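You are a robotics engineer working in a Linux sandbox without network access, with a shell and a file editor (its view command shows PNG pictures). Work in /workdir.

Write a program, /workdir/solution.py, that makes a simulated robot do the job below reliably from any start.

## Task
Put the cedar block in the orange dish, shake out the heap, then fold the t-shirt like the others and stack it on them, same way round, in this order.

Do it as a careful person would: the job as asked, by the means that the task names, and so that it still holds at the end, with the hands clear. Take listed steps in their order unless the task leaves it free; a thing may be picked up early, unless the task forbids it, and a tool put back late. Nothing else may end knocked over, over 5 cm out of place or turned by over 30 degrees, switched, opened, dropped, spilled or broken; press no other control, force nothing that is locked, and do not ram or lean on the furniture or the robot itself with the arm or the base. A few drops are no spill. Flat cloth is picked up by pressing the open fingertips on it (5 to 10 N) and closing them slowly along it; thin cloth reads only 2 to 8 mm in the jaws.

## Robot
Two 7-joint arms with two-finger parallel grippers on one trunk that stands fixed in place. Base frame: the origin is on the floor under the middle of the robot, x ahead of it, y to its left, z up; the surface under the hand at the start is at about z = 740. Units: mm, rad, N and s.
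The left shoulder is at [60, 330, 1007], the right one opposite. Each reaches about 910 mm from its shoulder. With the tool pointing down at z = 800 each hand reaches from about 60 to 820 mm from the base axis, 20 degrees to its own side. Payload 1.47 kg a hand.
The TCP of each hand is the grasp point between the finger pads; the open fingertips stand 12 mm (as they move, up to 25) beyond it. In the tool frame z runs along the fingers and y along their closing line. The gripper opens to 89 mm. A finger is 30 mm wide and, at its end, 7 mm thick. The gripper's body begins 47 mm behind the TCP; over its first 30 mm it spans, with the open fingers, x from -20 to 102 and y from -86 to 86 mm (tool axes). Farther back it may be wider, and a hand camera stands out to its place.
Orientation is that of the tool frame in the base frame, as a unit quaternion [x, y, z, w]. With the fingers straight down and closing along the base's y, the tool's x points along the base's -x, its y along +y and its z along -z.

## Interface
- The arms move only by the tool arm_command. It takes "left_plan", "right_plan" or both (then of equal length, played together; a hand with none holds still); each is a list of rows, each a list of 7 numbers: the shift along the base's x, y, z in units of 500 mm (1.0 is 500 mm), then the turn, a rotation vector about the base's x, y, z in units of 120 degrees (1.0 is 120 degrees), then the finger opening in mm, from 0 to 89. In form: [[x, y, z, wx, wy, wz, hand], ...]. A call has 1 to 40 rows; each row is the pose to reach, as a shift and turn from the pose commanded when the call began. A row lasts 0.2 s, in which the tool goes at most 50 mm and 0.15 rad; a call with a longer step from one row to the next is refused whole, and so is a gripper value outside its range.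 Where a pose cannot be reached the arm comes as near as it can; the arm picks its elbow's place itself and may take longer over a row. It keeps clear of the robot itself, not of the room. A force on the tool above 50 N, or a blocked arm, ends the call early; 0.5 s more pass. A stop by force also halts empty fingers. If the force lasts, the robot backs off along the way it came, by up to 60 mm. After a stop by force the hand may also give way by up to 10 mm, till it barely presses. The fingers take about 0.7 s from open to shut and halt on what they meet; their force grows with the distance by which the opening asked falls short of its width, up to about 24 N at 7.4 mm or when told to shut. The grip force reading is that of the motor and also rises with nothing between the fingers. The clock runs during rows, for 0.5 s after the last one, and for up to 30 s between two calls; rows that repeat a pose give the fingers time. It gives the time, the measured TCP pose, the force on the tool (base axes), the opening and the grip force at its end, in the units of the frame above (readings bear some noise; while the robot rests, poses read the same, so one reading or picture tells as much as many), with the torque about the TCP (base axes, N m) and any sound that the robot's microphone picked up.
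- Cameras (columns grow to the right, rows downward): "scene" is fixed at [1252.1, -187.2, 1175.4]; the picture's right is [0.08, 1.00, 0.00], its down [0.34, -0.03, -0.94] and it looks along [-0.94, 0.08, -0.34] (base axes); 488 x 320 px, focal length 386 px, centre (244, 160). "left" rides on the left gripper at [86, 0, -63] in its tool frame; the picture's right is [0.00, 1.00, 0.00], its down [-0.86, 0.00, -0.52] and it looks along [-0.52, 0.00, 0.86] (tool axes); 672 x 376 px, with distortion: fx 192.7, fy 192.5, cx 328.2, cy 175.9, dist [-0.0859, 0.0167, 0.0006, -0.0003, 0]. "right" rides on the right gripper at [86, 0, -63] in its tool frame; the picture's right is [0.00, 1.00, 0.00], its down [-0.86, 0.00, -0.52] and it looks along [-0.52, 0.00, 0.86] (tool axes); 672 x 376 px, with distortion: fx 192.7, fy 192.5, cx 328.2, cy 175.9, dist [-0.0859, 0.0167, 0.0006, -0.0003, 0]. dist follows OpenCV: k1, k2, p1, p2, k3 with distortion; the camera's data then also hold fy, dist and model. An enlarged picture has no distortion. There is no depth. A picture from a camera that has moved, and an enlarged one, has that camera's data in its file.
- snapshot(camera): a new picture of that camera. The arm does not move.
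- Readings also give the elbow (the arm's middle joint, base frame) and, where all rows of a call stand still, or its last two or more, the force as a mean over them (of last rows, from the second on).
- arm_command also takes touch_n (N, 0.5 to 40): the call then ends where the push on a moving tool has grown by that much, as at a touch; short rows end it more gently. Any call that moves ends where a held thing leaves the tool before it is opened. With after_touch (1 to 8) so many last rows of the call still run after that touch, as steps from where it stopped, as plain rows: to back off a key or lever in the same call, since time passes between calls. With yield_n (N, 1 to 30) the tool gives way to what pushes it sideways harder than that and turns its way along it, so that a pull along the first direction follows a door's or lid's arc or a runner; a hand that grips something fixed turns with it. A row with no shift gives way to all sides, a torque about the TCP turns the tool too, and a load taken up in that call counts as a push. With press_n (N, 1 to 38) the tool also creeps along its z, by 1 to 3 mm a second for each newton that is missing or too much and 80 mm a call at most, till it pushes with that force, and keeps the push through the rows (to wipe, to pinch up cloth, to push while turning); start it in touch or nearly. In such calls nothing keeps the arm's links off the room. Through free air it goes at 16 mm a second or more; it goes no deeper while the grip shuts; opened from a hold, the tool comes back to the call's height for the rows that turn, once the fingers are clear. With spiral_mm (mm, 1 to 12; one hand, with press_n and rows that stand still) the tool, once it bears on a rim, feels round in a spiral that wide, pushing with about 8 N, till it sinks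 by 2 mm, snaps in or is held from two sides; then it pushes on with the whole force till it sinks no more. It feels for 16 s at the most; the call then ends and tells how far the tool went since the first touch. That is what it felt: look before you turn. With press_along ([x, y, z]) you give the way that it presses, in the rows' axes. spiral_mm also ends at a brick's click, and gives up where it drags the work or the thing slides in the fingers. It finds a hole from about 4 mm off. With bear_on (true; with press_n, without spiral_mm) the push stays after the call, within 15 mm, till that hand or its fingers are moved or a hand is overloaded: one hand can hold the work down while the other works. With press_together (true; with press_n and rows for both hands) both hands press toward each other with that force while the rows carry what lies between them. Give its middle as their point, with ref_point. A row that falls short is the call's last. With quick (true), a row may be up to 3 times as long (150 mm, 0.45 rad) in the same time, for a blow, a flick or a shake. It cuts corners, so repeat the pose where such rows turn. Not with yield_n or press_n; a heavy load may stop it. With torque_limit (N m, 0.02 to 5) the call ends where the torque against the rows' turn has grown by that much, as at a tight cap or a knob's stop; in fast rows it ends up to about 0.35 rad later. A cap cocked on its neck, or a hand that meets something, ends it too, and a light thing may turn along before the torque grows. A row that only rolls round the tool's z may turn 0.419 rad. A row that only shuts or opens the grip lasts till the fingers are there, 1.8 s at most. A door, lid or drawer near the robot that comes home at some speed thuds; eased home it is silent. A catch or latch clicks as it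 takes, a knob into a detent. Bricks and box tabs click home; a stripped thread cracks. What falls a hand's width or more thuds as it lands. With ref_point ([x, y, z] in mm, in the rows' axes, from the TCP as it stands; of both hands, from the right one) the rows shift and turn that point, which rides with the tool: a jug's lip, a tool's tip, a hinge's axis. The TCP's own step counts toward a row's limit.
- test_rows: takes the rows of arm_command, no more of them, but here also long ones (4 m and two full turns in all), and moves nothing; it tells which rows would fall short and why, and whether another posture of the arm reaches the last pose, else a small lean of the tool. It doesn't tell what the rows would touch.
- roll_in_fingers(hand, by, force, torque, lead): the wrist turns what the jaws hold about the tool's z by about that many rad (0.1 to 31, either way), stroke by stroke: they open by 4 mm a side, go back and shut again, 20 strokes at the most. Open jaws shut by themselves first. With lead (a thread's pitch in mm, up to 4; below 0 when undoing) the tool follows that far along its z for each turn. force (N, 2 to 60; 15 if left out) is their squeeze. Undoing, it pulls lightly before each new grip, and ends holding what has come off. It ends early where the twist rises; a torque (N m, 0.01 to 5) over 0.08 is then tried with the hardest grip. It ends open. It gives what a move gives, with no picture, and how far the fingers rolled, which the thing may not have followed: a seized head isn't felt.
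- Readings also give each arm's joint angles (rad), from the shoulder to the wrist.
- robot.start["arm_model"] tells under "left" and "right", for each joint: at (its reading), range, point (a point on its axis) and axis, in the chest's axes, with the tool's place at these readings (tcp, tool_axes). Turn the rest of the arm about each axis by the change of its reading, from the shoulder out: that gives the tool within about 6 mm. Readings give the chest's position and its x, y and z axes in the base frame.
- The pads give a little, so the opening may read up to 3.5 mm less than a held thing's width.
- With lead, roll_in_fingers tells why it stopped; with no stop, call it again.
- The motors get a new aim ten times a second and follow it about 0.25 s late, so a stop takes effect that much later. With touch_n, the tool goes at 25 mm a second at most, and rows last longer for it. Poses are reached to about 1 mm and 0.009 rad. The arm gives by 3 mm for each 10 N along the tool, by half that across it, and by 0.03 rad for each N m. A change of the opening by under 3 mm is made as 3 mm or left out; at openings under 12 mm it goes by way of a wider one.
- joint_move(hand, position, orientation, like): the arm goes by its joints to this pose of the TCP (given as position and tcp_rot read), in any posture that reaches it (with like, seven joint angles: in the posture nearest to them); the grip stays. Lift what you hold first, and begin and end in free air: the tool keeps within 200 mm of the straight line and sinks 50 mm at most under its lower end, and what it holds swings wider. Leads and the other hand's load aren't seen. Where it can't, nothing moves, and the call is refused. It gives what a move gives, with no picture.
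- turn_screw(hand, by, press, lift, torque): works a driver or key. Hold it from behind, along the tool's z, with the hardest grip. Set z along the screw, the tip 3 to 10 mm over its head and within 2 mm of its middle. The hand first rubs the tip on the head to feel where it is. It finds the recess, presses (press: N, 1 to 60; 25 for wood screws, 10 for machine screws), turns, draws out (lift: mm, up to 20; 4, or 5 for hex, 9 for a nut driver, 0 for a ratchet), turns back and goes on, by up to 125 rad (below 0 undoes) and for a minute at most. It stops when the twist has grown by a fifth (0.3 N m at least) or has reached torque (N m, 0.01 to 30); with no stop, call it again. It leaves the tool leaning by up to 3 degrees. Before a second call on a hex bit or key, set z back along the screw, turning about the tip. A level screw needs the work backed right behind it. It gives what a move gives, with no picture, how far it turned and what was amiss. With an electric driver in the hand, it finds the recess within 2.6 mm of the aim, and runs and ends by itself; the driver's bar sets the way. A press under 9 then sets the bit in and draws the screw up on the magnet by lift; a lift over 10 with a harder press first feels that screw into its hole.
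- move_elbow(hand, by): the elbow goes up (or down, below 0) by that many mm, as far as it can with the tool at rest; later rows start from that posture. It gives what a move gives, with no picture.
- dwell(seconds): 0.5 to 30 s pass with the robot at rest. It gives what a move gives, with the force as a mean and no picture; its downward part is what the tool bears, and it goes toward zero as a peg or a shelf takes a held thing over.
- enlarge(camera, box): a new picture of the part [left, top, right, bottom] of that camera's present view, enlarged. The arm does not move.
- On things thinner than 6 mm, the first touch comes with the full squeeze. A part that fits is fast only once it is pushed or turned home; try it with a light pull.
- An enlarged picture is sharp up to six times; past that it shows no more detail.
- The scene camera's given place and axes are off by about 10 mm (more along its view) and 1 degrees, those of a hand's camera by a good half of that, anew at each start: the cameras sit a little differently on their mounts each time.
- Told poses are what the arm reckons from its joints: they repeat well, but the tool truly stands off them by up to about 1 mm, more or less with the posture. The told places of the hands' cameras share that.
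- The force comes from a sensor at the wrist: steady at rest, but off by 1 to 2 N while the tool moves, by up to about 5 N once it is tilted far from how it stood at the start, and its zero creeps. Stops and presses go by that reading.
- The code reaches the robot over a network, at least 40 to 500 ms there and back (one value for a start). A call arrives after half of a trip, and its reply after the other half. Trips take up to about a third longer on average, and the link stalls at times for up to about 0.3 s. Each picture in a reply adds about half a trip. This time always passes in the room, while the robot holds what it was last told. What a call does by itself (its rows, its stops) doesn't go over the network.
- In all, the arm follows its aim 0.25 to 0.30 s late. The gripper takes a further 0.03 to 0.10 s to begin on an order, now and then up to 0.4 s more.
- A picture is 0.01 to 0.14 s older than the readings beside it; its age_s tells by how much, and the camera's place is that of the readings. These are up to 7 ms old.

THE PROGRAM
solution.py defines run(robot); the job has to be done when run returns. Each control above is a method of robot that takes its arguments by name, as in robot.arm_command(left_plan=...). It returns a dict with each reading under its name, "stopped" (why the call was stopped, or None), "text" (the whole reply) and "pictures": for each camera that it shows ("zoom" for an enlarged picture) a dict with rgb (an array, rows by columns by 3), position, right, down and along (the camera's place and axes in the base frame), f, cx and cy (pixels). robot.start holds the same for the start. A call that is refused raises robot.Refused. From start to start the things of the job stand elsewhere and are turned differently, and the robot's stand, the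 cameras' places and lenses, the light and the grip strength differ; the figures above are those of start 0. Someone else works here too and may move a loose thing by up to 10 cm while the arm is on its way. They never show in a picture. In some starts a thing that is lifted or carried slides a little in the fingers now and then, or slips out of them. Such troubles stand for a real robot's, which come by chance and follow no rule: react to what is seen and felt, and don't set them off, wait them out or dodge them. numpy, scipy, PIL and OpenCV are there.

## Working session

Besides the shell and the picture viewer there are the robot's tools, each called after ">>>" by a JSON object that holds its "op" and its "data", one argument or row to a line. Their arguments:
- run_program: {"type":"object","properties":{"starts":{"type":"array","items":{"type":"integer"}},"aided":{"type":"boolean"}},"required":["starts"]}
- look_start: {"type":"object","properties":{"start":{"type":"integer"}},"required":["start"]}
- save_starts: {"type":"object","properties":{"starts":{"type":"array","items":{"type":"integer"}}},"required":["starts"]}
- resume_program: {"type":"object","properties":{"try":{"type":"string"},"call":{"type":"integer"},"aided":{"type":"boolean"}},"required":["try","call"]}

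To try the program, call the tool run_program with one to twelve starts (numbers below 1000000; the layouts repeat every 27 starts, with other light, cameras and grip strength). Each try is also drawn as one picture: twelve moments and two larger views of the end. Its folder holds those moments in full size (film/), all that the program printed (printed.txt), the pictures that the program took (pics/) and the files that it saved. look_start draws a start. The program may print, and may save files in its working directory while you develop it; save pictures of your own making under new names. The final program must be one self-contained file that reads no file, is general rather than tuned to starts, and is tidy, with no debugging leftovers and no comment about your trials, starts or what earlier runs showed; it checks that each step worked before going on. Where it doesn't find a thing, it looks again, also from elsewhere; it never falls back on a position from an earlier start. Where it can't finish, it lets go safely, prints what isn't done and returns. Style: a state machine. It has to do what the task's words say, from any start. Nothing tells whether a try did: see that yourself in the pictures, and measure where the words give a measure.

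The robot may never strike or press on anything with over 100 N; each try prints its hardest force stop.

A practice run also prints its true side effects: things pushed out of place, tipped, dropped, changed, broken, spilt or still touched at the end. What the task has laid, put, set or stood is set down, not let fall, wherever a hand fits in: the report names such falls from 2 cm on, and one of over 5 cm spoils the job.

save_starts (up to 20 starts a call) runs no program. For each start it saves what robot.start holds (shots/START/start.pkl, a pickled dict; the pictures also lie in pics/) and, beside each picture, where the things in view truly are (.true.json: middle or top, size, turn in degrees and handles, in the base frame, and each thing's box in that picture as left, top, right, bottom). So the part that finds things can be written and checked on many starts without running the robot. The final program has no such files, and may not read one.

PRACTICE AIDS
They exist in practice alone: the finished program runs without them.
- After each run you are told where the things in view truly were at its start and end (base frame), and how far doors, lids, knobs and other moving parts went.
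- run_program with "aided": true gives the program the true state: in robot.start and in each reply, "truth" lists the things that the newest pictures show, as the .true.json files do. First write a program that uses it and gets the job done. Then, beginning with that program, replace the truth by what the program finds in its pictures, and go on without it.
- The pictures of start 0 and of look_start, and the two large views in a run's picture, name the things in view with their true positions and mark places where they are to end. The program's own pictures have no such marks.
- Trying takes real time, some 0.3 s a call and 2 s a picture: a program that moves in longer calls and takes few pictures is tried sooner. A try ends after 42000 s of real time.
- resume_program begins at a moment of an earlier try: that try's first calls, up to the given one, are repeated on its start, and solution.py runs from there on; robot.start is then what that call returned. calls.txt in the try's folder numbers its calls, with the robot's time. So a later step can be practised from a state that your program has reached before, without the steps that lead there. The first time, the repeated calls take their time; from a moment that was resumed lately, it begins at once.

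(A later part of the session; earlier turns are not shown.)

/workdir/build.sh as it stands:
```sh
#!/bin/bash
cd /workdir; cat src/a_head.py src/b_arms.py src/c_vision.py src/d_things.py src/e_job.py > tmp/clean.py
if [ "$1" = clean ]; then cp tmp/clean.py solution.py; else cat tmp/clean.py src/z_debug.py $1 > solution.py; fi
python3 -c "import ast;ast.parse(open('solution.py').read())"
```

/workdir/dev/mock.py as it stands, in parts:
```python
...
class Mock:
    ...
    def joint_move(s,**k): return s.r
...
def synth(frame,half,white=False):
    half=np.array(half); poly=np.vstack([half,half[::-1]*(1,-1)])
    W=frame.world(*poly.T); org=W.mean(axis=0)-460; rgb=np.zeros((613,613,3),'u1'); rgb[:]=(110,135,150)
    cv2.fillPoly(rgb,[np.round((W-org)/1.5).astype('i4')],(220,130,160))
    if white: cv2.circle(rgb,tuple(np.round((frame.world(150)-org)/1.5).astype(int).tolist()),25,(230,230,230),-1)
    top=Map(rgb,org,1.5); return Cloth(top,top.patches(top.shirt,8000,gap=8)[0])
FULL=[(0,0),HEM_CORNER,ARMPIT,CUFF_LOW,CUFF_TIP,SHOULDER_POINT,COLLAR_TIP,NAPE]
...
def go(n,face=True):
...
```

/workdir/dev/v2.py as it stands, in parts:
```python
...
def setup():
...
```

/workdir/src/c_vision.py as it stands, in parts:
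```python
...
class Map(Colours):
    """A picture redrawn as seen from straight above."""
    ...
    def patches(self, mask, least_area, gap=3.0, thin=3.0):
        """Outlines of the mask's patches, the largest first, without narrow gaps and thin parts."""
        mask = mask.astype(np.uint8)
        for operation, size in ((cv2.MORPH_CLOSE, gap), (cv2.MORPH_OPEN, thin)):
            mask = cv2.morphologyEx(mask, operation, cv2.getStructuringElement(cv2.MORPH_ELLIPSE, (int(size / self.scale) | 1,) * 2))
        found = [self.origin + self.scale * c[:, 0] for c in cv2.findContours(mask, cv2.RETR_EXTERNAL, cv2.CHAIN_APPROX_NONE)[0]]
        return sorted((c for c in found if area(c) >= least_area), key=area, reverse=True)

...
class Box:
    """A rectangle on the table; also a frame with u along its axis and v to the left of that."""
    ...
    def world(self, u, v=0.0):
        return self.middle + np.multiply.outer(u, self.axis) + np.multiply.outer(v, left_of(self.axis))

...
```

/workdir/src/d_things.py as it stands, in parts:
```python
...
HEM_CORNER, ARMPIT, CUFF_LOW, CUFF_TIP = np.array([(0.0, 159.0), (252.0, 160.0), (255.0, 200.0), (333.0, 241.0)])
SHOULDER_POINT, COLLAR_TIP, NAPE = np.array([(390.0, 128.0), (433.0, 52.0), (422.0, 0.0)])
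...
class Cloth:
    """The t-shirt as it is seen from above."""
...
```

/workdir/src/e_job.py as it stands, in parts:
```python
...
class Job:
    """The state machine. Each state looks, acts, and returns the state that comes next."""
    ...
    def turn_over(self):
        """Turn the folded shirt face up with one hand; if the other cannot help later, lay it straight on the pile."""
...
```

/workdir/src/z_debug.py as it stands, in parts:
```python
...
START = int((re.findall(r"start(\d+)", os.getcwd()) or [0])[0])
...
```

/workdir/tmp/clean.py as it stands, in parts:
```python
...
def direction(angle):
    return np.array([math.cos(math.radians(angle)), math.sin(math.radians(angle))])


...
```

```bash
cd /workdir; cat src/c_vision.py src/d_things.py
```

```text
# ---------------------------------------------------------------- pictures

TABLE_TINT = (-0.2, 0.09)


def tints(rgb):
    """Logarithms of red over green, of blue over green and of the brightness."""
    red, green, blue = cv2.split(np.log(cv2.GaussianBlur(rgb.astype(np.float32), (0, 0), 0.8) + 8))
    return red - green, blue - green, np.maximum(red, green)


def without_cast(rgb):
    """The picture with its colours balanced on the table top."""
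    warm, cold, light = tints(rgb)
    table = (cold - warm > 0.03) & (warm > -0.45) & (warm < -0.03) & (cold > -0.1) & (light > math.log(70))
    if table.mean() < 0.04:
        return rgb
    gains = np.exp([TABLE_TINT[0] - np.median(warm[table]), 0.0, TABLE_TINT[1] - np.median(cold[table])])
    return np.clip((rgb + 8.0) * gains - 8, 0, 255).astype(np.uint8)


class View:
    """An undistorted picture with the place and the axes of its camera."""

    def __init__(self, hand, picture):
        self.hand, self.rgb = hand, without_cast(picture["rgb"])
        self.focal, self.centre = picture["f"], np.array([picture["cx"], picture["cy"]]) - 0.5
        self.told_place = np.array(picture["position"], float)
        self.told_axes = np.array([picture["right"], picture["down"], picture["along"]], float)
        self.remount(np.zeros(6))

    def remount(self, offset):
        """Correct the camera by a shift and a turn in its own axes."""
        self.place = self.told_place + offset[:3] @ self.told_axes
        self.axes = Rotation.from_rotvec(offset[3:], degrees=True).as_matrix() @ self.told_axes

    def ground(self, pixels, z=TABLE):
        """Where the rays through the pixels meet the level z."""
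        rays = np.c_[(pixels - self.centre) / self.focal, np.ones(len(pixels))] @ self.axes
        return self.place[:2] + rays[:, :2] * ((z - self.place[2]) / np.minimum(rays[:, 2:], -0.05))

    def pixels(self, points, z):
        rays = (np.insert(points, 2, z, axis=-1) - self.place) @ self.axes.T
        return self.centre + self.focal * rays[..., :2] / np.maximum(rays[..., 2:], 1.0)

    def shows_whole(self, outline, z):
        """Whether the outline keeps clear of the picture's frame and of the open fingers."""
        pixels = self.pixels(outline, z)
        above_fingers = pixels[:, 1] < self.centre[1] + 0.19 * self.focal
        return bool(((pixels > 4).all(axis=1) & (pixels[:, 0] < self.rgb.shape[1] - 5) & above_fingers).all())

    def overhead(self, middle, radius, z, scale=1.0):
        """The level z around a place as a map: columns run along x and rows along y."""
        steps = np.arange(-radius, radius, scale)
        pixels = self.pixels(np.dstack(np.meshgrid(middle[0] + steps, middle[1] + steps)), z)
        rgb = cv2.remap(self.rgb, np.clip(pixels, -9, 9999).astype(np.float32), None, cv2.INTER_LINEAR)
        return Map(rgb, np.asarray(middle) - radius, scale)


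class Colours:
    """Masks of the things in a picture, by hue and saturation."""

    def __init__(self, rgb):
        warm, cold, light = tints(rgb)
        hue, strength = np.degrees(np.arctan2(cold, warm)), np.hypot(warm, cold)
        lit = light > math.log(48)
        self.table = lit & (cold - warm > 0.12) & (warm > -0.5) & (warm < -0.04) & (cold > -0.03)
        self.shirt = lit & (warm > 0.08) & (hue > -4) & (hue < 60)
        self.pile = lit & (warm < -0.52) & (abs(cold) < 0.3)
        self.block = lit & (strength > 0.5) & (hue > -42) & (hue < -14)
        self.dish = lit & (strength > 0.6) & (hue > -68) & (hue <= -42)
        self.white = (light > math.log(120)) & (strength < 0.19) & (abs(cold - warm) < 0.22)
        self.yellow = (light > math.log(130)) & (cold < -0.25) & (abs(warm) < -0.6 * cold)


class Map(Colours):
    """A picture redrawn as seen from straight above."""

    def __init__(self, rgb, origin, scale):
        super().__init__(rgb)
        self.rgb, self.origin, self.scale = rgb, origin, scale

    def points(self, mask):
        return self.origin + self.scale * np.argwhere(mask)[:, ::-1]

    def within(self, outline):
        cells = np.round((outline - self.origin) / self.scale).astype(np.int32)
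        return cv2.fillPoly(np.zeros(self.rgb.shape[:2], np.uint8), [cells], 1) > 0

    def patches(self, mask, least_area, gap=3.0, thin=3.0):
        """Outlines of the mask's patches, the largest first, without narrow gaps and thin parts."""
        mask = mask.astype(np.uint8)
        for operation, size in ((cv2.MORPH_CLOSE, gap), (cv2.MORPH_OPEN, thin)):
            mask = cv2.morphologyEx(mask, operation, cv2.getStructuringElement(cv2.MORPH_ELLIPSE, (int(size / self.scale) | 1,) * 2))
        found = [self.origin + self.scale * c[:, 0] for c in cv2.findContours(mask, cv2.RETR_EXTERNAL, cv2.CHAIN_APPROX_NONE)[0]]
        return sorted((c for c in found if area(c) >= least_area), key=area, reverse=True)

    def daisy(self, outline):
        """The middle of the print on a shirt with this outline: a yellow dot among white petals."""
        hull = cv2.convexHull(outline.astype(np.float32))[:, 0]
        for dot in self.patches(self.yellow, 50, thin=4):
            middle = dot.mean(axis=0)
            if area(dot) < 700 and depth_in(hull, middle) > -10 and (self.white & self.disc(middle, 26)).sum() * self.scale ** 2 > 600:
                return middle
        return None

    def disc(self, middle, radius):
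        return self.within(middle + radius * np.array([direction(a) for a in range(0, 360, 15)]))


def area(outline):
    return cv2.contourArea(outline.astype(np.float32))


def depth_in(outline, point):
    """How far the point lies inside the outline; below zero it lies outside."""
    return cv2.pointPolygonTest(outline.astype(np.float32), (float(point[0]), float(point[1])), True)


@dataclass(frozen=True)
class Box:
    """A rectangle on the table; also a frame with u along its axis and v to the left of that."""
    middle: np.ndarray
    axis: np.ndarray
    length: float = 0.0
    width: float = 0.0

    @staticmethod
    def around(points):
        middle, (a, b), angle = cv2.minAreaRect(np.asarray(points, np.float32))
        return Box(np.array(middle), direction(angle if a >= b else angle + 90), max(a, b), min(a, b))

    def world(self, u, v=0.0):
        return self.middle + np.multiply.outer(u, self.axis) + np.multiply.outer(v, left_of(self.axis))

    def local(self, points):
        return (np.asarray(points) - self.middle) @ np.array([self.axis, left_of(self.axis)]).T

    def corners(self, margin=0.0):
        return self.world(np.array([1, 1, -1, -1]) * (self.length / 2 + margin), np.array([1, -1, -1, 1]) * (self.width / 2 + margin))

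    def beyond(self, points):
        """How far the points lie outside the nearest side; below zero they lie inside."""
        return (abs(self.local(points)) - [self.length / 2, self.width / 2]).max(axis=-1)


def table_rim(view):
    """Places on the border of the table top, to a fraction of a pixel."""
    window = np.ones((7, 7), np.uint8)
    mask = cv2.morphologyEx(Colours(view.rgb).table.astype(np.uint8), cv2.MORPH_OPEN, window)
    blue = cv2.GaussianBlur(view.rgb[..., 2].astype(np.float32) - view.rgb[..., 0], (0, 0), 0.9)
    high, low = cv2.dilate(blue, window), cv2.erode(blue, window)
    level = blue - (high + low) / 2
    border = (cv2.morphologyEx(mask, cv2.MORPH_GRADIENT, window[:5, :5]) > 0) & (high - low > 20) & (low > -35)
    found = []
    for step in ((1, 0), (0, 1)):
        beside = np.roll(level, (-step[1], -step[0]), (0, 1))
        rows, columns = np.nonzero((border & (level * beside < 0))[:-1, :-1])
        part = level[rows, columns] / (level - beside)[rows, columns]
        found.append(np.c_[columns, rows] + np.outer(part, step))
    rim = np.vstack(found)[::2]
    return rim[np.linalg.norm(view.ground(rim) - view.place[:2], axis=1) < 900]


def rough_table(views):
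    maps = [view.overhead((550, 0), 1400, TABLE, 8.0) for view in views]
    patches = maps[0].patches(sum(m.table.astype(int) for m in maps) >= 2, 2e5, thin=24)
    if not patches:
        raise GiveUp("the table is not in view")
    return Box.around(patches[0])


def calibrate(views):
    """The offsets of the hand cameras that make the table's edges coincide in all views, and the table."""
    rims, rough = [table_rim(view) for view in views], rough_table(views)
    start = np.array([*np.zeros(12), *rough.middle, heading(rough.axis), rough.length, rough.width])
    spread = np.array([5, 5, 5, 0.5, 0.5, 0.5] * 2 + [200, 200, 20, 200, 200])

    def unpack(x):
        return dict(zip(HANDS, x[:12].reshape(2, 6))), Box(x[12:14], direction(x[14]), x[15], x[16])

    def misses(x, chosen):
        offsets, table = unpack(x)
        for view, rim in zip(views, chosen):
            view.remount(offsets[view.hand])
            points = view.ground(rim)
            reach = np.hypot(np.linalg.norm(points - view.place[:2], axis=1), view.place[2] - TABLE)
            yield table.beyond(points) * (500 / reach) ** 2

    x = start
    for gate in (30.0, 12.0, 5.0, 2.5):
        chosen = [rim[abs(miss) < gate] for rim, miss in zip(rims, misses(x, rims))]
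        x = least_squares(lambda y: np.r_[np.concatenate(list(misses(y, chosen))), 2 * (y - start) / spread],
                          x, x_scale=spread, loss="soft_l1", f_scale=gate / 3, max_nfev=15).x
    offsets, table = unpack(x)
    for view in views:
        view.remount(offsets[view.hand])
    return offsets, table


# ---------------------------------------------------------------- things

BLOCK_HEIGHT = 20.0
# Half the outline of the flat t-shirt: u runs from the hem to the collar, v to the side.
HEM_CORNER, ARMPIT, CUFF_LOW, CUFF_TIP = np.array([(0.0, 159.0), (252.0, 160.0), (255.0, 200.0), (333.0, 241.0)])
SHOULDER_POINT, COLLAR_TIP, NAPE = np.array([(390.0, 128.0), (433.0, 52.0), (422.0, 0.0)])


def find_dish(view, near):
    top = view.overhead(near, 200, TABLE + 11)
    for outline in top.patches(top.dish | top.block, 1500, gap=7):
        box = Box.around(outline)
        if 100 < box.length < 140 and 72 < box.width < 108 and (top.dish & top.within(outline)).sum() > 500:
            return box
    return None


def find_block(view, near, support):
    top = view.overhead(near, 200, support + 0.7 * BLOCK_HEIGHT)
    for rough in top.patches(top.block, 900, thin=15):
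        # Shadows in the dish have the block's hue, but less blue.
        blue = top.rgb[..., 2]
        wood = top.block & (blue > 0.68 * np.percentile(blue[top.within(rough)], 70))
        for outline in top.patches(wood & top.within(rough), 900, gap=5, thin=15)[:1]:
            box = Box.around(outline)
            if box.length < 100 and box.width < 58 and view.shows_whole(outline, support):
                return box
    return None


def find_pile(view, near, level):
    """The pile's top shirt, with the axis pointing to its collar, away from its print."""
    top = view.overhead(near, 260, level - 5)
    for outline in top.patches(top.pile, 20000, gap=7)[:1]:
        box = Box.around(outline)
        daisy = top.daisy(outline)
        if daisy is not None and view.shows_whole(outline, level) and box.length > box.width + 10:
            return replace(box, axis=-box.axis * np.sign(box.local(daisy)[0]))
    return None


class Cloth:
    """The t-shirt as it is seen from above."""

    def __init__(self, top, outline, daisy=None):
        self.top, self.outline, self.daisy = top, outline, daisy
        self.middle = top.points(top.within(outline)).mean(axis=0)

    @staticmethod
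    def find(view, near, level):
        top = view.overhead(near, 460, level, 1.5)
        for outline in top.patches(top.shirt, 8000, gap=8)[:1]:
            daisy = top.daisy(outline)
            if daisy is not None:
                outline = top.patches(top.shirt | top.disc(daisy, 46) & (top.white | top.yellow), 8000, gap=8)[0]
            if view.shows_whole(outline, level):
                return Cloth(top, outline, daisy)
        return None

    def hull(self):
        return cv2.convexHull(self.outline.astype(np.float32), returnPoints=False)[:, 0]

    def farthest_corners(self):
        """Indices of the two points of the outline that lie farthest apart, by hand."""
        hull = self.hull()
        gaps = np.linalg.norm(self.outline[hull, None] - self.outline[hull], axis=2)
        pair = hull[list(np.unravel_index(gaps.argmax(), gaps.shape))]
        return dict(zip(HANDS, sorted(pair, key=lambda i: -self.outline[i] @ (0.3, 1.0))))

    def edges_at(self, index):
        """The two edges that leave a corner, each as its direction and how far it runs straight."""
        edges = []
        for way in (1, -1):
            run = np.roll(self.outline, -index, axis=0)[::way][2:] - self.outline[index]
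            reach = np.linalg.norm(run, axis=1)
            along = unit(run[np.argmax(reach > 30)])
            edges.append((along, reach[np.argmax(abs(run @ left_of(along)) > 10)]))
        return edges

    def hem(self):
        """The hem as a frame with its axis pointing into the shirt, if it lies straight with both corners free."""
        best, least = None, 45.0
        hull = np.sort(self.hull())
        for i in hull:
            run = np.roll(self.outline, -i, axis=0)
            for j in (hull - i) % len(run):
                width = distance(run[0], run[j])
                if not 270 < width < 345 or j * self.top.scale > 1.4 * width:
                    continue
                across = left_of(unit(run[j] - run[0]))
                frame = Box((run[0] + run[j]) / 2, across * np.sign(across @ (self.middle - run[0])), 0.0, width)
                sides = np.array([self.sides(frame, u, 15) for u in (40, 100)])
                fault = np.percentile(abs(frame.local(run[:j])[:, 0]), 90) + abs(abs(sides) - width / 2).max()
                fault += 0.2 * abs(width - 2 * HEM_CORNER[1])
                if fault < least:
                    best, least = frame, fault
        return best

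    def sides(self, frame, u, span=20):
        """The v of the left and the right border around a place along the frame's axis."""
        local = frame.local(self.outline)
        near = local[abs(local[:, 0] - u) < span, 1]
        if len(near) < 2:
            return 0.0, 0.0
        middle = (near.max() + near.min()) / 2
        return float(np.median(near[near >= middle])), float(np.median(near[near <= middle]))

    def ends(self, frame, v=0.0, span=25):
        """The u of the near and the far border around a place across the frame's axis."""
        right, left = self.sides(Box(frame.middle, left_of(frame.axis)), v, span)
        return -right, -left

    def lying_open(self):
        """The frame of the shirt, from the middle of its hem to its collar, if its body lies flat."""
        def strewn(*corners):
            return np.vstack([np.linspace(a, b, int(distance(a, b) / 12), endpoint=False) for a, b in zip(corners, corners[1:])])

        half = np.vstack([strewn((0, 0), HEM_CORNER, ARMPIT - (30, 0)), strewn(SHOULDER_POINT, COLLAR_TIP, NAPE)])
        pattern = np.vstack([half, half * (1, -1)])
        nearest = cKDTree(self.outline)

        def misses(x):
            return nearest.query(Box(x[:2], direction(x[2])).world(*pattern.T))[0]

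        guesses = [np.array([*(self.middle - 215 * direction(a)), a]) for a in range(0, 360, 8)]
        guesses = sorted(guesses, key=lambda x: misses(x).mean())[:4]
        fit = min((least_squares(misses, x, loss="soft_l1", f_scale=4, diff_step=1e-3) for x in guesses), key=lambda f: f.cost)
        if fit.fun.mean() > 8 or np.percentile(fit.fun, 95) > 24:
            return None
        return Box(fit.x[:2], direction(fit.x[2]))

    def outermost(self, frame, toward, beyond=-np.inf):
        """Index of the outline's point that lies farthest in a direction of the frame, of those beyond some u."""
        local = frame.local(self.outline)
        return int(np.argmax(local @ toward - 1000 * (local[:, 0] < beyond)))

    def collar(self, frame):
        """The place midway between the two tips of the collar."""
        return self.outline[[self.outermost(frame, (1, slant)) for slant in (0.3, -0.3)]].mean(axis=0)

    def cuff(self, frame, side):
        """The tip of a sleeve and the direction of its cuff."""
        index = self.outermost(frame, (0.3, side), ARMPIT[0])
        along = min((edge for edge, _ in self.edges_at(index)), key=lambda edge: edge @ frame.axis)
        return self.outline[index], along


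class Eyes:
    """Looks for things with the hand cameras."""

    CAMERA_FROM_TIP = np.array([86.0, 0.0, -88.0])
    CLEAR_VIEW_TILT = 14.0        # between the fingers and the middle of what they leave free
    WIDE, CLOSE = [0, 0, 672, 376], [104, 0, 568, 261]

    def __init__(self, robot, arms):
        self.robot, self.arms = robot, arms
        self.offsets = {hand: np.zeros(6) for hand in HANDS}
        self.table, self.wide_views = None, []

    def vantage(self, hand, target, height, yaw):
        """A pose from which the camera sees the target from as nearly above as the arm allows."""
        outward = direction(azimuth(hand, target))
        for back in range(0, 700, 20):
            lean = math.degrees(math.atan2(back, height)) * outward - self.CLEAR_VIEW_TILT * direction(yaw)
            pose = Pose(target - back * outward, TABLE + height, yaw_near(hand, target, yaw, 360), lean, OPEN)
            offset = pose.rotation().apply(self.CAMERA_FROM_TIP)
            pose = pose.shifted(-offset[:2], -offset[2])
            if stretch(hand, pose) < LONGEST:
                break
        return pose

    def picture(self, hand, box):
        view = View(hand, self.robot.enlarge(camera=hand, box=box)["pictures"]["zoom"])
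        view.remount(self.offsets[hand])
        return view

    def sweep(self):
        """Take wide views of all the table, from several places and sides."""
        def stand(hand, x, y, height, turn):
            target = np.array([x, y * SIDE[hand]])
            return self.vantage(hand, target, height, azimuth(hand, target) + SIDE[hand] * turn)

        self.wide_views = []
        for place in ((560, 330, 520, 180), (330, 330, 480, 270), (480, 600, 480, 180)):
            self.arms.approach({hand: stand(hand, *place) for hand in HANDS})
            self.wide_views += [self.picture(hand, self.WIDE) for hand in HANDS]
        for hand in HANDS:
            self.arms.make_room(hand)
            for place in ((520, 60, 520, 180), (380, 60, 380, 70)):
                self.arms.approach({hand: stand(hand, *place)})
                self.wide_views.append(self.picture(hand, self.WIDE))

    def survey(self):
        self.sweep()
        self.offsets, self.table = calibrate(self.wide_views)

    def spot(self, colour, views):
        """Roughly where the largest patch of a colour lies on the table, by the view nearest above it."""
        found = []
        for view in views:
            top = view.overhead(self.table.middle, 700, TABLE + 20, 4.0)
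            patches = [p for p in top.patches(getattr(top, colour), 600, gap=12, thin=12) if self.table.beyond(p.mean(axis=0)) < 40]
            found += [(distance(p.mean(axis=0), view.place[:2]) / area(p) ** 0.25, p.mean(axis=0)) for p in patches[:1]]
        return min(found, key=lambda entry: entry[0])[1] if found else None

    def locate(self, colour, find, near=None, height=420.0, hand=None):
        """Look closely at a thing; where it isn't seen well, look again from elsewhere."""
        near = self.spot(colour, self.wide_views) if near is None else near
        for turn, higher in ((0, 0), (0, 60), (50, 40), (-50, 40), (0, 100)):
            if near is None:
                self.sweep()
                near = self.spot(colour, self.wide_views)
            if near is None:
                break
            looking = hand if hand and not higher else nearer_hand(near)
            self.arms.make_room(looking)
            self.arms.approach({looking: self.vantage(looking, near, height + higher, 180 + turn)})
            thing = find(self.picture(looking, self.CLOSE), near)
            if thing is not None:
                return thing
            near = self.spot(colour, [self.picture(looking, self.WIDE)])
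        raise GiveUp(f"the {colour} was not found")
```

```bash
cd /workdir; cat src/z_debug.py dev/v2.py dev/mock.py; cat dev/lib.py dev/seq.py
```

```text
# ======== development only
import pickle, time, os, re, traceback
START = int((re.findall(r"start(\d+)", os.getcwd()) or [0])[0])
T0 = time.time(); STATE = {"n": 0, "truth": None, "name": ""}
def log(*a):
    with open("log.txt", "a") as f: print(*a, file=f)
def fmt(p): return str(np.round(p.vector()).astype(int).tolist()).replace(" ", "")
def shirt_truth(T):
    t = [t for t in T or [] if "pink" in t["name"]]
    return {k: t[0][k] for k in ("own_corners", "neck", "lies_open", "top_z")} if t else None
_note0 = Arms._note
def _note(self, r, grips):
    _note0(self, r, grips)
    log(f"  t={r['time']:.1f} R{time.time()-T0:.0f}", *[f"{h[0]}{fmt(self.pose[h])} w{self.width(h)} F{np.round(r[h+'_contact_force']).astype(int).tolist()} J{np.round(r[h+'_joint angles'][:3],1).tolist()}".replace(', ',',') for h in (grips or HANDS)],
        (r["stopped"] or "")[:75], *[l[:200] for l in r["text"].split("\n") if "reach" in l or "Sound" in l or "sound" in l])
Arms._note = _note
def _picture(self, hand, box):
    r = self.robot.enlarge(camera=hand, box=box); p = r["pictures"]["zoom"]
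    view = View(hand, p); view.remount(self.offsets[hand])
    STATE["n"] += 1; name = f"v{STATE['n']:02d}_{STATE['name']}"
    if box != self.WIDE or self.table is not None:
        pickle.dump((p, r.get("truth"), hand, self.offsets[hand]), open(name + ".pkl", "wb")); log("  view", name, hand, shirt_truth(r.get("truth")) or "")
    return view
Eyes.picture = _picture
def _wrap(name):
    f = getattr(Job, name)
    def g(self):
        STATE["name"] = name; STATE["n"] += 1
        log(f"== {name} t={self.arms.reply['time']:.1f} R{time.time()-T0:.0f} calls={STATE.get('calls')}")
        keep = {k: v for k, v in vars(self).items() if k not in ("arms", "hands", "eyes", "cloth")}
        keep = {k: (("Box", vars(v)) if isinstance(v, Box) else v) for k, v in keep.items()}
        pickle.dump((name, keep, self.eyes.offsets, self.eyes.table and vars(self.eyes.table)), open(f"s{STATE['n']:02d}_{name}.state", "wb"))
        return f(self)
    g.__name__ = name; setattr(Job, name, g)
for _n in [n for n, f in vars(Job).items() if callable(f) and f.__code__.co_argcount == 1 and not f.__code__.co_flags & 4 and not n.startswith(("see_", "_")) and n not in ("give_up", "both_reach_pile")]: _wrap(_n)
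class Counted:
    def __init__(s, r): s.r = r; s.start = r.start; s.Refused = r.Refused; STATE["calls"] = 0
    def __getattr__(s, n):
        def f(**k):
            STATE["calls"] += 1
            return getattr(s.r, n)(**k)
        return f
def restore(job, path):
    name, keep, job.eyes.offsets, table = pickle.load(open(path, "rb"))
    job.eyes.table = Box(**table)
    for k, v in keep.items(): setattr(job, k, Box(**v[1]) if isinstance(v, tuple) and v and isinstance(v[0], str) else v)
    for h in HANDS:
        if job.arms.reply[h + "_gripper_force"] > 10: job.arms.pose[h] = job.arms.pose[h].but(grip=0.0)
    return getattr(job, name)
_run0 = run
def run(robot):
    if "setup" in globals(): setup()
    if "resume" in globals(): return resume(Job(Counted(robot)))
    _run0(Counted(robot))

STARTS = [54, 57, 67, 58, 63, 65, 68, 76, 80, 62, 69, 78]
def _scene(self):
    self.arms.robot.snapshot(camera="scene")
def _pinch_pull(self, strokes):
    poses = {}
    for hand, (start, end, closing) in strokes.items():
        out = closing * np.sign(closing @ (start - self.frame.middle))
        poses[hand] = pinch_pose(hand, start + 10 * out, closing), out
    if self.hands.pinch({h: p for h, (p, _) in poses.items()}):
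        ways = {}
        for h, (p, out) in poses.items():
            start, end, _ = strokes[h]; a = p.but(grip=0.0); b = a.but(xy=end - 10 * out, z=TABLE + 5)
            ways[h] = [a.shifted(dz=30), b.shifted(dz=25), b]
        self.arms.move(ways)
        self.arms.move({h: [q, q.shifted(15 * poses[h][1]), q.shifted(30 * poses[h][1], 5), q.shifted(38 * poses[h][1], 45)]
                        for h in HANDS for q in [self.arms.pose[h].but(grip=22.0)]}, step=22)
def _side_flip(self, packet, goal, level):
    mid = replace(packet, middle=packet.world(packet.length / 2 - 8)); left, right = self.cloth.sides(mid, 0)
    source = Box(mid.world(0, right), left_of(packet.axis), left - right)
    target = Box(goal.world(packet.length / 2 - 8, (left - right) / 2), -left_of(goal.axis))
    return self.hands.carry([nearer_hand(source.middle, target.middle)], source, target, level, flip=True)
def _spin(self):
    self.see_pile(); packet = self.see_packet(); self.steps_done = 3
    c = packet.world(packet.length / 2); hand = nearer_hand(c); arms = self.arms
    pose = Pose(c, TABLE + 6, closing_yaw(hand, c, packet.axis, 90), grip=OPEN)
    to = np.array([self.near_end(20) + 130, c[1]]); turn = 180 * SIDE[hand] - heading(packet.axis)
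    arms.make_room(hand); arms.approach({hand: pose.shifted(dz=45)}); arms.move({hand: [pose.shifted(dz=15), pose.shifted(dz=-8)]})
    arms.move({hand: [arms.pose[hand].but(xy=(c + to) / 2, yaw=pose.yaw + turn / 2)]}, press_n=3, press_along=[0, 0, -1])
    arms.move({hand: [arms.pose[hand].but(xy=to, yaw=pose.yaw + turn)]}, press_n=3, press_along=[0, 0, -1], rest=1)
    arms.move({hand: [arms.pose[hand].shifted(dz=60)]})
    self.frame = Box(to, np.array([-1.0, 0.0])); self.shirt_at = to
    return self.stack
def _wiggle(self, hands, goal):
    if len(hands) == 1:
        h, = hands; p = self.arms.pose[h]; a = left_of(goal.axis)
        self.arms.move({h: [p.shifted(s * 22 * a) for s in (1, 1, -1, -1, 1, 1, -1, -1, 0)]}, step=50)
def setup():
    global SCOOP_DEPTH
    k = STARTS.index(START); Hands.note = _scene
    mode = ["spin", "spin", "fold", "side", "fold", "side", "deep", "side", "wiggle", "deep", "side", "wiggle"][k]
    if k % 2: Job.draw_sleeves = _pinch_pull
    if mode == "side": Job.flip = _side_flip; SCOOP_DEPTH = 30.0
    if mode == "deep": SCOOP_DEPTH = 42.0
    if mode == "wiggle": Hands.settle = _wiggle
    if mode == "spin": Job.turn_over = _spin; _wrap("turn_over")
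    Job.TRIES = 3
    log("variant", mode, "pull" if k % 2 else "wipe")
exec(open('/workdir/dev/lib.py').read())
import json
class Refused(Exception): pass
class Mock:
    Refused=Refused
    def __init__(s,n):
        s.start=pickle.load(open(f'shots/{n}/start.pkl','rb')); s.r=dict(s.start); s.rows=0; s.calls=0; s.job=None; s.state=''; s.warn={}; s.t={}
    def w(s,k,v):
        k=s.state+':'+k; s.warn[k]=max(s.warn.get(k,0),round(v))
    def joint_move(s,**k): return s.r
    def arm_command(s,**k):
        r=dict(s.r); r['stopped']=None; s.calls+=1; track={}
        for h in HANDS:
            P=k.get(h+'_plan')
            if P is None: continue
            P=np.array(P); assert 1<=len(P)<=40
            q=3 if k.get('quick') else 1
            d=np.diff(np.vstack([np.zeros(3),P[:,:3]*500]),axis=0); R=Rotation.from_rotvec(np.vstack([np.zeros(3),P[:,3:6]*math.radians(120)]))
            a=(R[1:]*R[:-1].inv()).magnitude()
            if np.linalg.norm(d,axis=1).max()>50*q: s.w('STEP',np.linalg.norm(d,axis=1).max())
            if a.max()>0.15*q: s.w('TURN',a.max()*100)
            p0=np.array(s.r[h+'_position']); R0=Rotation.from_quat(s.r[h+'_tcp_rot']); yaw=s.job.arms.pose[h].yaw; track[h]=[]
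            for i,row in enumerate(P):
                pos=p0+row[:3]*500; rot=R[i+1]*R0
                f=rot.apply([0,0,1]); tip=pos+25*f
                lean=math.degrees(math.acos(np.clip(-f[2],-1,1)))*unit(f[:2]); y=heading((tilt(lean).inv()*rot).apply([-1,0,0])); yaw+=wrapped(y-yaw)
                pose=Pose(tip[:2],tip[2],yaw,lean); track[h].append(pose)
                j=SIDE[h]*(yaw-azimuth(h,tip[:2]))
                if not 12<j<348: s.w('J7'+h[0],abs(j-180))
                if out_of_reach(h,pose)>8: s.w('reach'+h[0],out_of_reach(h,pose))
                if tip[2]<770 and np.linalg.norm(lean)>22 and s.state!='stack': s.w('lowlean'+h[0],np.linalg.norm(lean))
                if k.get('touch_n') and s.state=='move_block' and tip[2]<(782 if row[6]>50 else 748): r['stopped']='touch'; break
            r[h+'_position']=pos.tolist(); r[h+'_tcp_rot']=rot.as_quat().tolist(); r[h+'_joint angles']=[0]*6+[math.radians(j-180)]
            r[h+'_grip_width']=max(P[-1,6],3.0) if s.state!='move_block' else max(P[-1,6],37)
            n=len(P)
        for i in range(n):
            ps=[(track[h][min(i,len(track[h])-1)] if h in track else s.job.arms.pose[h]) for h in HANDS]
            pts=[np.array([p.behind_tip(l) for l in (90,180,270)]+[p.behind_tip(90)+p.rotation().apply([70,0,0])]) for p in ps]
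            g=np.linalg.norm(pts[0][:,None]-pts[1],axis=2).min()
            if g<120: s.w('close',120-g)
        s.t[s.state]=s.t.get(s.state,0)+n*0.2+0.8
        s.r=r; return r
def synth(frame,half,white=False):
    half=np.array(half); poly=np.vstack([half,half[::-1]*(1,-1)])
    W=frame.world(*poly.T); org=W.mean(axis=0)-460; rgb=np.zeros((613,613,3),'u1'); rgb[:]=(110,135,150)
    cv2.fillPoly(rgb,[np.round((W-org)/1.5).astype('i4')],(220,130,160))
    if white: cv2.circle(rgb,tuple(np.round((frame.world(150)-org)/1.5).astype(int).tolist()),25,(230,230,230),-1)
    top=Map(rgb,org,1.5); return Cloth(top,top.patches(top.shirt,8000,gap=8)[0])
FULL=[(0,0),HEM_CORNER,ARMPIT,CUFF_LOW,CUFF_TIP,SHOULDER_POINT,COLLAR_TIP,NAPE]
def truth(n):
    T={}
    for f in glob.glob(f'shots/{n}/pics/*.true.json'):
        J=json.load(open(f)); J=J if isinstance(J,list) else J.get('things',J.get('truth'))
        for t in J: T.setdefault(t['name'],t)
    return list(T.values())
def go(n,face=True):
    T=truth(n); m=Mock(n); job=Job(m); m.job=job
    ctr=lambda k:np.array(thing(T,k).get('centre') or thing(T,k).get('top'))[:2]
    pile=Box(ctr('teal'),direction(3),217,180); dish=Box(ctr('dish'),direction(88),120,90); tray=ctr('tray') if thing(T,'tray') else np.array([380.,-700])
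    job.eyes.table=Box(np.array([tray[0]-180+400,tray[1]+800-650]),direction(90),1300,800)
    job.eyes.survey=job.eyes.sweep; job.eyes.picture=lambda h,b:None
    S={'last':None,'n':0}; C=pickle.load(open('tmp/cal016.pkl','rb'))
    def locate(colour,find,near=None,height=420.0,hand=None):
        if colour=='pile': th=pile
        elif colour=='dish': th=dish
        elif colour=='block': th=(Box(dish.middle,dish.axis,70,38),743) if S['last']=='move_block' else (Box(ctr('block'),direction(thing(T,'block')['yaw']),70,38),786)
        else:
            L=S['last']
            if m.state=='take_heap':
                k=n if n in C else 0
                p,TT=pickle.load(open(f'runs/016_start{k}/heap.pkl','rb')); v=View('left',p); v.remount(C[k]['left'])
                c=lambda TT:np.array(thing(TT,'pink').get('centre') or thing(TT,'pink').get('top'))[:2]
                sh=c(T)-c(truth(k)); v.place=v.place+np.r_[sh,0]; top=v.overhead(c(T),460,742,1.5); o=top.patches(top.shirt,8000,gap=8)[0]
                if L=='take_heap':
                    mv=job.shirt_at-Cloth(top,o).middle; mv=mv+40*unit(mv); o=o+mv; top.origin=top.origin+mv; m.warn['drag']=mv.round().tolist()
                th=Cloth(top,o)
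            elif m.state=='judge_shirt' and L=='shake_out': th=synth(Box(job.shirt_at+(150,0),direction(175)),[(0,0),HEM_CORNER,(200,170),(280,245),(300,0)],face)
            elif m.state=='judge_shirt': th=synth(Box(job.shirt_at-(220*(1 if face else -1),0),direction(2 if face else 182)),FULL)
            elif m.state=='fold_sides':
                S['n']+=1; th=synth(job.frame,FULL if S['n']<2 else [(0,0),(0,85),(390,97),COLLAR_TIP,NAPE])
            elif m.state=='stack': th=synth(job.frame,[(210,0),(210,92),(390,97),COLLAR_TIP,NAPE])
            else: th=synth(Box(pile.world(-320),pile.axis),[(210,0),(210,92),(390,97),COLLAR_TIP,NAPE],True)
        at=th[0].middle if isinstance(th,tuple) else th.middle
        looking=hand or nearer_hand(at); job.arms.make_room(looking); job.arms.approach({looking:job.eyes.vantage(looking,at,height,180)})
        return th
    job.eyes.locate=locate
    st=job.survey; seq=[]
    while st and len(seq)<18:
        S['last']=m.state; m.state=st.__name__; seq.append(m.state); st=st()
    print(n,'lane',job.frame.middle,len(seq),m.calls,m.warn)
    return m,seq
if __name__=='__main__':
    for n in range(27):
        try: m,seq=go(n,len(sys.argv)<2)
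        except Exception as e:
            import traceback; print(n,traceback.format_exc()[-500:])
    print(seq,{k:round(v) for k,v in m.t.items()})
import sys,glob,pickle,time,os
os.system('cd /workdir; cat src/a_head.py src/b_arms.py src/c_vision.py src/d_things.py src/e_job.py > tmp/clean.py')
exec(compile(open('/workdir/tmp/clean.py').read(),'/workdir/tmp/clean.py','exec'))
np.set_printoptions(precision=1,suppress=True,linewidth=200)
def load(d,n,h=None):
    p,T=pickle.load(open(f'{d}/{n}.pkl','rb')); return View(h or n[:-1],p),T
def loadv(f):
    p,T,h,off=pickle.load(open(f,'rb')); v=View(h,p); v.remount(off); return v,T
def loads(f):
    name,keep,off,table=pickle.load(open(f,'rb'))
    return {k:(Box(**v[1]) if isinstance(v,tuple) and v and isinstance(v[0],str) else v) for k,v in keep.items()}
def thing(T,k): return ([t for t in T or [] if k in t['name']]+[None])[0]
exec(open('/workdir/dev/t_v.py').read().split('\n',1)[1])
# usage: seq.py run starts... : overhead shirt views in order
exec(open('/workdir/dev/lib.py').read())
def shirt_views(d,skip=('survey','find_block')):
    for f in sorted(glob.glob(d+'/v*.pkl'),key=lambda f:int(os.path.basename(f)[1:].split('_')[0])):
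        if any(k in f for k in skip): continue
        v,T=loadv(f)
        if v.focal<200: continue
        yield os.path.basename(f)[:-4],v,T
def centre(v):
    top=v.overhead(v.ground(v.centre[None]-(0,60))[0],500,745,5.0); P=top.patches(top.shirt,5000,10,10)
    return Box.around(P[0]).middle if P else None
if __name__=='__main__':
    run=sys.argv[1]; pat=os.environ.get('PAT','').split(','); N=int(os.environ.get('N',6)); sc=float(os.environ.get('SC',2)); R=float(os.environ.get('R',270)); ims=[]
    for s in sys.argv[2:]:
        row=[]
        for n,v,T in shirt_views(f'runs/{run}_start{s}'):
            c=centre(v)
            if c is None or not any(p in n for p in pat): continue
            row.append(show(v.overhead(c,R,745,sc),txt=f'{s} {n}'))
        row=row[int(os.environ.get('SKIP',0)):][:N]
        ims+=row+[np.zeros((10,10,3),'u1')]*(N-len(row))
    tiles(ims,int(os.environ.get('COLS',N)))
```

```bash
cd /workdir; python3 - <<'E'
s=open('dev/mock.py').read()
s=s.replace("""    top=Map(rgb,org,1.5); return Cloth(top,top.patches(top.shirt,8000,gap=8)[0])""",
"""    top=Map(rgb,org,1.5); return Cloth(top,top.patches(top.shirt,8000,gap=8)[0],frame.world(150) if white else None)""")
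s=s.replace("""            elif m.state=='judge_shirt': th=synth(Box(job.shirt_at-(220*(1 if face else -1),0),direction(2 if face else 182)),FULL)
""","""            elif m.state=='judge_shirt': th=synth(Box(job.shirt_at-(220,0),direction(2)),[(0,0),HEM_CORNER,ARMPIT,(255,170),(333,200),SHOULDER_POINT,COLLAR_TIP,NAPE])
            elif m.state=='spread_sleeves': th=synth(job.frame,FULL)
            elif m.state=='turn_over': th=synth(job.frame,[(210,0),(210,92),(390,97),COLLAR_TIP,NAPE])
""")
s=s.replace("""elif m.state=='stack': th=synth(job.frame,[(210,0),(210,92),(390,97),COLLAR_TIP,NAPE])""",
"""elif m.state=='stack': th=synth(Box(job.frame.world(-210 if job.frame.axis[0]>0 else -320),job.frame.axis),[(210,0),(210,92),(390,97),COLLAR_TIP,NAPE],job.frame.axis[0]>0)""")
s=s.replace("th=synth(Box(pile.world(-320),pile.axis),[(210,0),(210,92),(390,97),COLLAR_TIP,NAPE],True)","th=synth(Box(pile.world(-320),pile.axis),[(210,0),(210,62),(390,97),COLLAR_TIP,NAPE],True)")
s=s.replace("    def joint_move(s,**k): return s.r","    def joint_move(s,**k): return s.r\n    def snapshot(s,**k): return s.r")
s=s.replace("s.state!='stack'","s.state not in('stack','turn_over')")
s=s.replace("""    for n in range(27):
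        try: m,seq=go(n,len(sys.argv)<2)""","""    for n in ([int(a) for a in sys.argv[1:]] or range(27)):
        try:
            if os.environ.get('VAR'):
                exec(open('/workdir/dev/lib.py').read()); START=n; log=print; _wrap=lambda n:0
                exec(open(os.environ['VAR']).read()); setup(); Job.TRIES=6
                if 'turn_over' in vars(Job): Job.turn_over.__name__='turn_over'
            m,seq=go(n%27)""")
open('dev/mock.py','w').write(s)
E
time python3 dev/mock.py 2>&1 | cut -c1-420
```

```text
0 lane [271.   0.] 15 142 {'survey:J7r': 171, 'stack:J7l': 172, 'tidy:J7l': 171}
1 lane [320.   0.] 15 141 {}
2 lane [385.   0.] 16 148 {'drag': [-90.0, -43.0]}
3 lane [265.   0.] 15 142 {'survey:J7r': 176, 'stack:J7l': 171, 'tidy:J7l': 170}
4 lane [416.   0.] 16 148 {'drag': [-135.0, -37.0], 'fold_sides:lowleanr': 24}
5 lane [266.   0.] 15 141 {'stack:J7l': 170, 'tidy:J7l': 169}
6 lane [316.   0.] 15 142 {'survey:J7r': 170}
7 lane [333.   0.] 15 141 {}
8 lane [ 339.1 -631.8] 14 129 {}
9 lane [420.   0.] 16 148 {'drag': [-159.0, -15.0]}
10 lane [ 290.  -622.8] 14 129 {}
11 lane [368.  10.] 16 145 {'drag': [-94.0, -58.0]}
12 lane [336.   0.] 15 141 {}
13 lane [279.   0.] 15 141 {'stack:J7l': 170, 'tidy:J7l': 169}
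14 lane [417.  55.] 16 145 {'drag': [-153.0, -129.0], 'take_heap:lowleanr': 24, 'fold_in_half:lowleanr': 28}
15 lane [ 287.2 -688.9] 14 127 {}
16 lane [325.   0.] 16 148 {'drag': [-57.0, -40.0]}
17 lane [382.   0.] 15 141 {}
18 lane [350.   0.] 15 141 {}
19 lane [324.   0.] 15 142 {}
20 lane [387.   0.] 15 142 {'take_heap:lowleanr': 26}
21 lane [354.   0.] 15 141 {'survey:J7r': 174}
22 lane [265. 275.] 16 157 {'drag': [-160.0, -300.0], 'lay_flat:reachr': 31, 'fold_in_half:lowleanr': 54, 'fold_in_half:reachr': 10, 'stack:reachl': 12}
23 lane [316.   0.] 15 142 {'survey:J7r': 179}
24 lane [ 330.  -743.8] 15 133 {'drag': [-126.0, 33.0]}
25 lane [265.   0.] 15 141 {'stack:J7l': 170, 'tidy:J7l': 169}
26 lane [416.  50.] 16 145 {'drag': [-108.0, -90.0], 'fold_in_half:lowleanr': 26}
['survey', 'find_block', 'move_block', 'find_block', 'take_heap', 'take_heap', 'shake_out', 'judge_shirt', 'lay_flat', 'judge_shirt', 'spread_sleeves', 'fold_sides', 'fold_in_half', 'turn_over', 'stack', 'tidy'] {'survey': 27, 'find_block': 10, 'move_block': 14, 'take_heap': 26, 'shake_out': 17, 'judge_shirt': 10, 'lay_flat': 21, 'spread_sleeves': 13, 'fold_sides': 53, 'fold_in_half': 15, 'turn_over': 32, 'stack': 22
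real	1m26.579s
user	1m25.330s
sys	0m0.656s
```

```bash
cd /workdir; VAR=dev/v2.py python3 dev/mock.py 54 57 67 58 63 65 68 76 80 62 69 78 2>&1 | cut -c1-420; ./build.sh dev/v2.py; python3 -m pyflakes solution.py 2>/dev/null | head
```

```text
variant spin wipe
0 lane [365.   11.8] 15 139 {'survey:J7r': 171, 'stack:J7l': 172, 'tidy:J7l': 171}
variant spin pull
3 lane [365.   51.3] 15 140 {'survey:J7r': 176, 'stack:J7l': 171, 'tidy:J7l': 170}
variant fold wipe
13 lane [279.   0.] 15 141 {'stack:J7l': 170, 'tidy:J7l': 169}
variant side pull
4 lane [416.   0.] 16 148 {'drag': [-135.0, -37.0], 'fold_sides:lowleanr': 24}
variant fold wipe
9 lane [420.   0.] 16 148 {'drag': [-159.0, -15.0]}
variant side pull
11 lane [368.  10.] 16 145 {'drag': [-94.0, -58.0]}
variant deep wipe
14 lane [417.  55.] 16 145 {'drag': [-153.0, -129.0], 'take_heap:lowleanr': 24, 'fold_in_half:lowleanr': 28}
variant side pull
22 lane [265. 275.] 16 157 {'drag': [-160.0, -300.0], 'lay_flat:reachr': 31, 'fold_in_half:lowleanr': 54, 'fold_in_half:reachr': 10, 'stack:reachl': 12}
variant wiggle wipe
26 lane [416.  50.] 16 146 {'drag': [-108.0, -90.0], 'fold_in_half:lowleanr': 26}
variant deep pull
8 lane [ 339.1 -631.8] 14 130 {}
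variant side wipe
15 lane [ 287.2 -688.9] 14 126 {}
variant wiggle pull
24 lane [ 330.  -743.8] 15 135 {'drag': [-126.0, 33.0]}
['survey', 'find_block', 'move_block', 'find_block', 'take_heap', 'take_heap', 'shake_out', 'judge_shirt', 'lay_flat', 'judge_shirt', 'spread_sleeves', 'fold_sides', 'fold_in_half', 'turn_over', 'tidy'] {'survey': 27, 'find_block': 10, 'move_block': 15, 'take_heap': 24, 'shake_out': 17, 'judge_shirt': 10, 'lay_flat': 20, 'spread_sleeves': 15, 'fold_sides': 53, 'fold_in_half': 15, 'turn_over': 33, 'tidy': 39}
```

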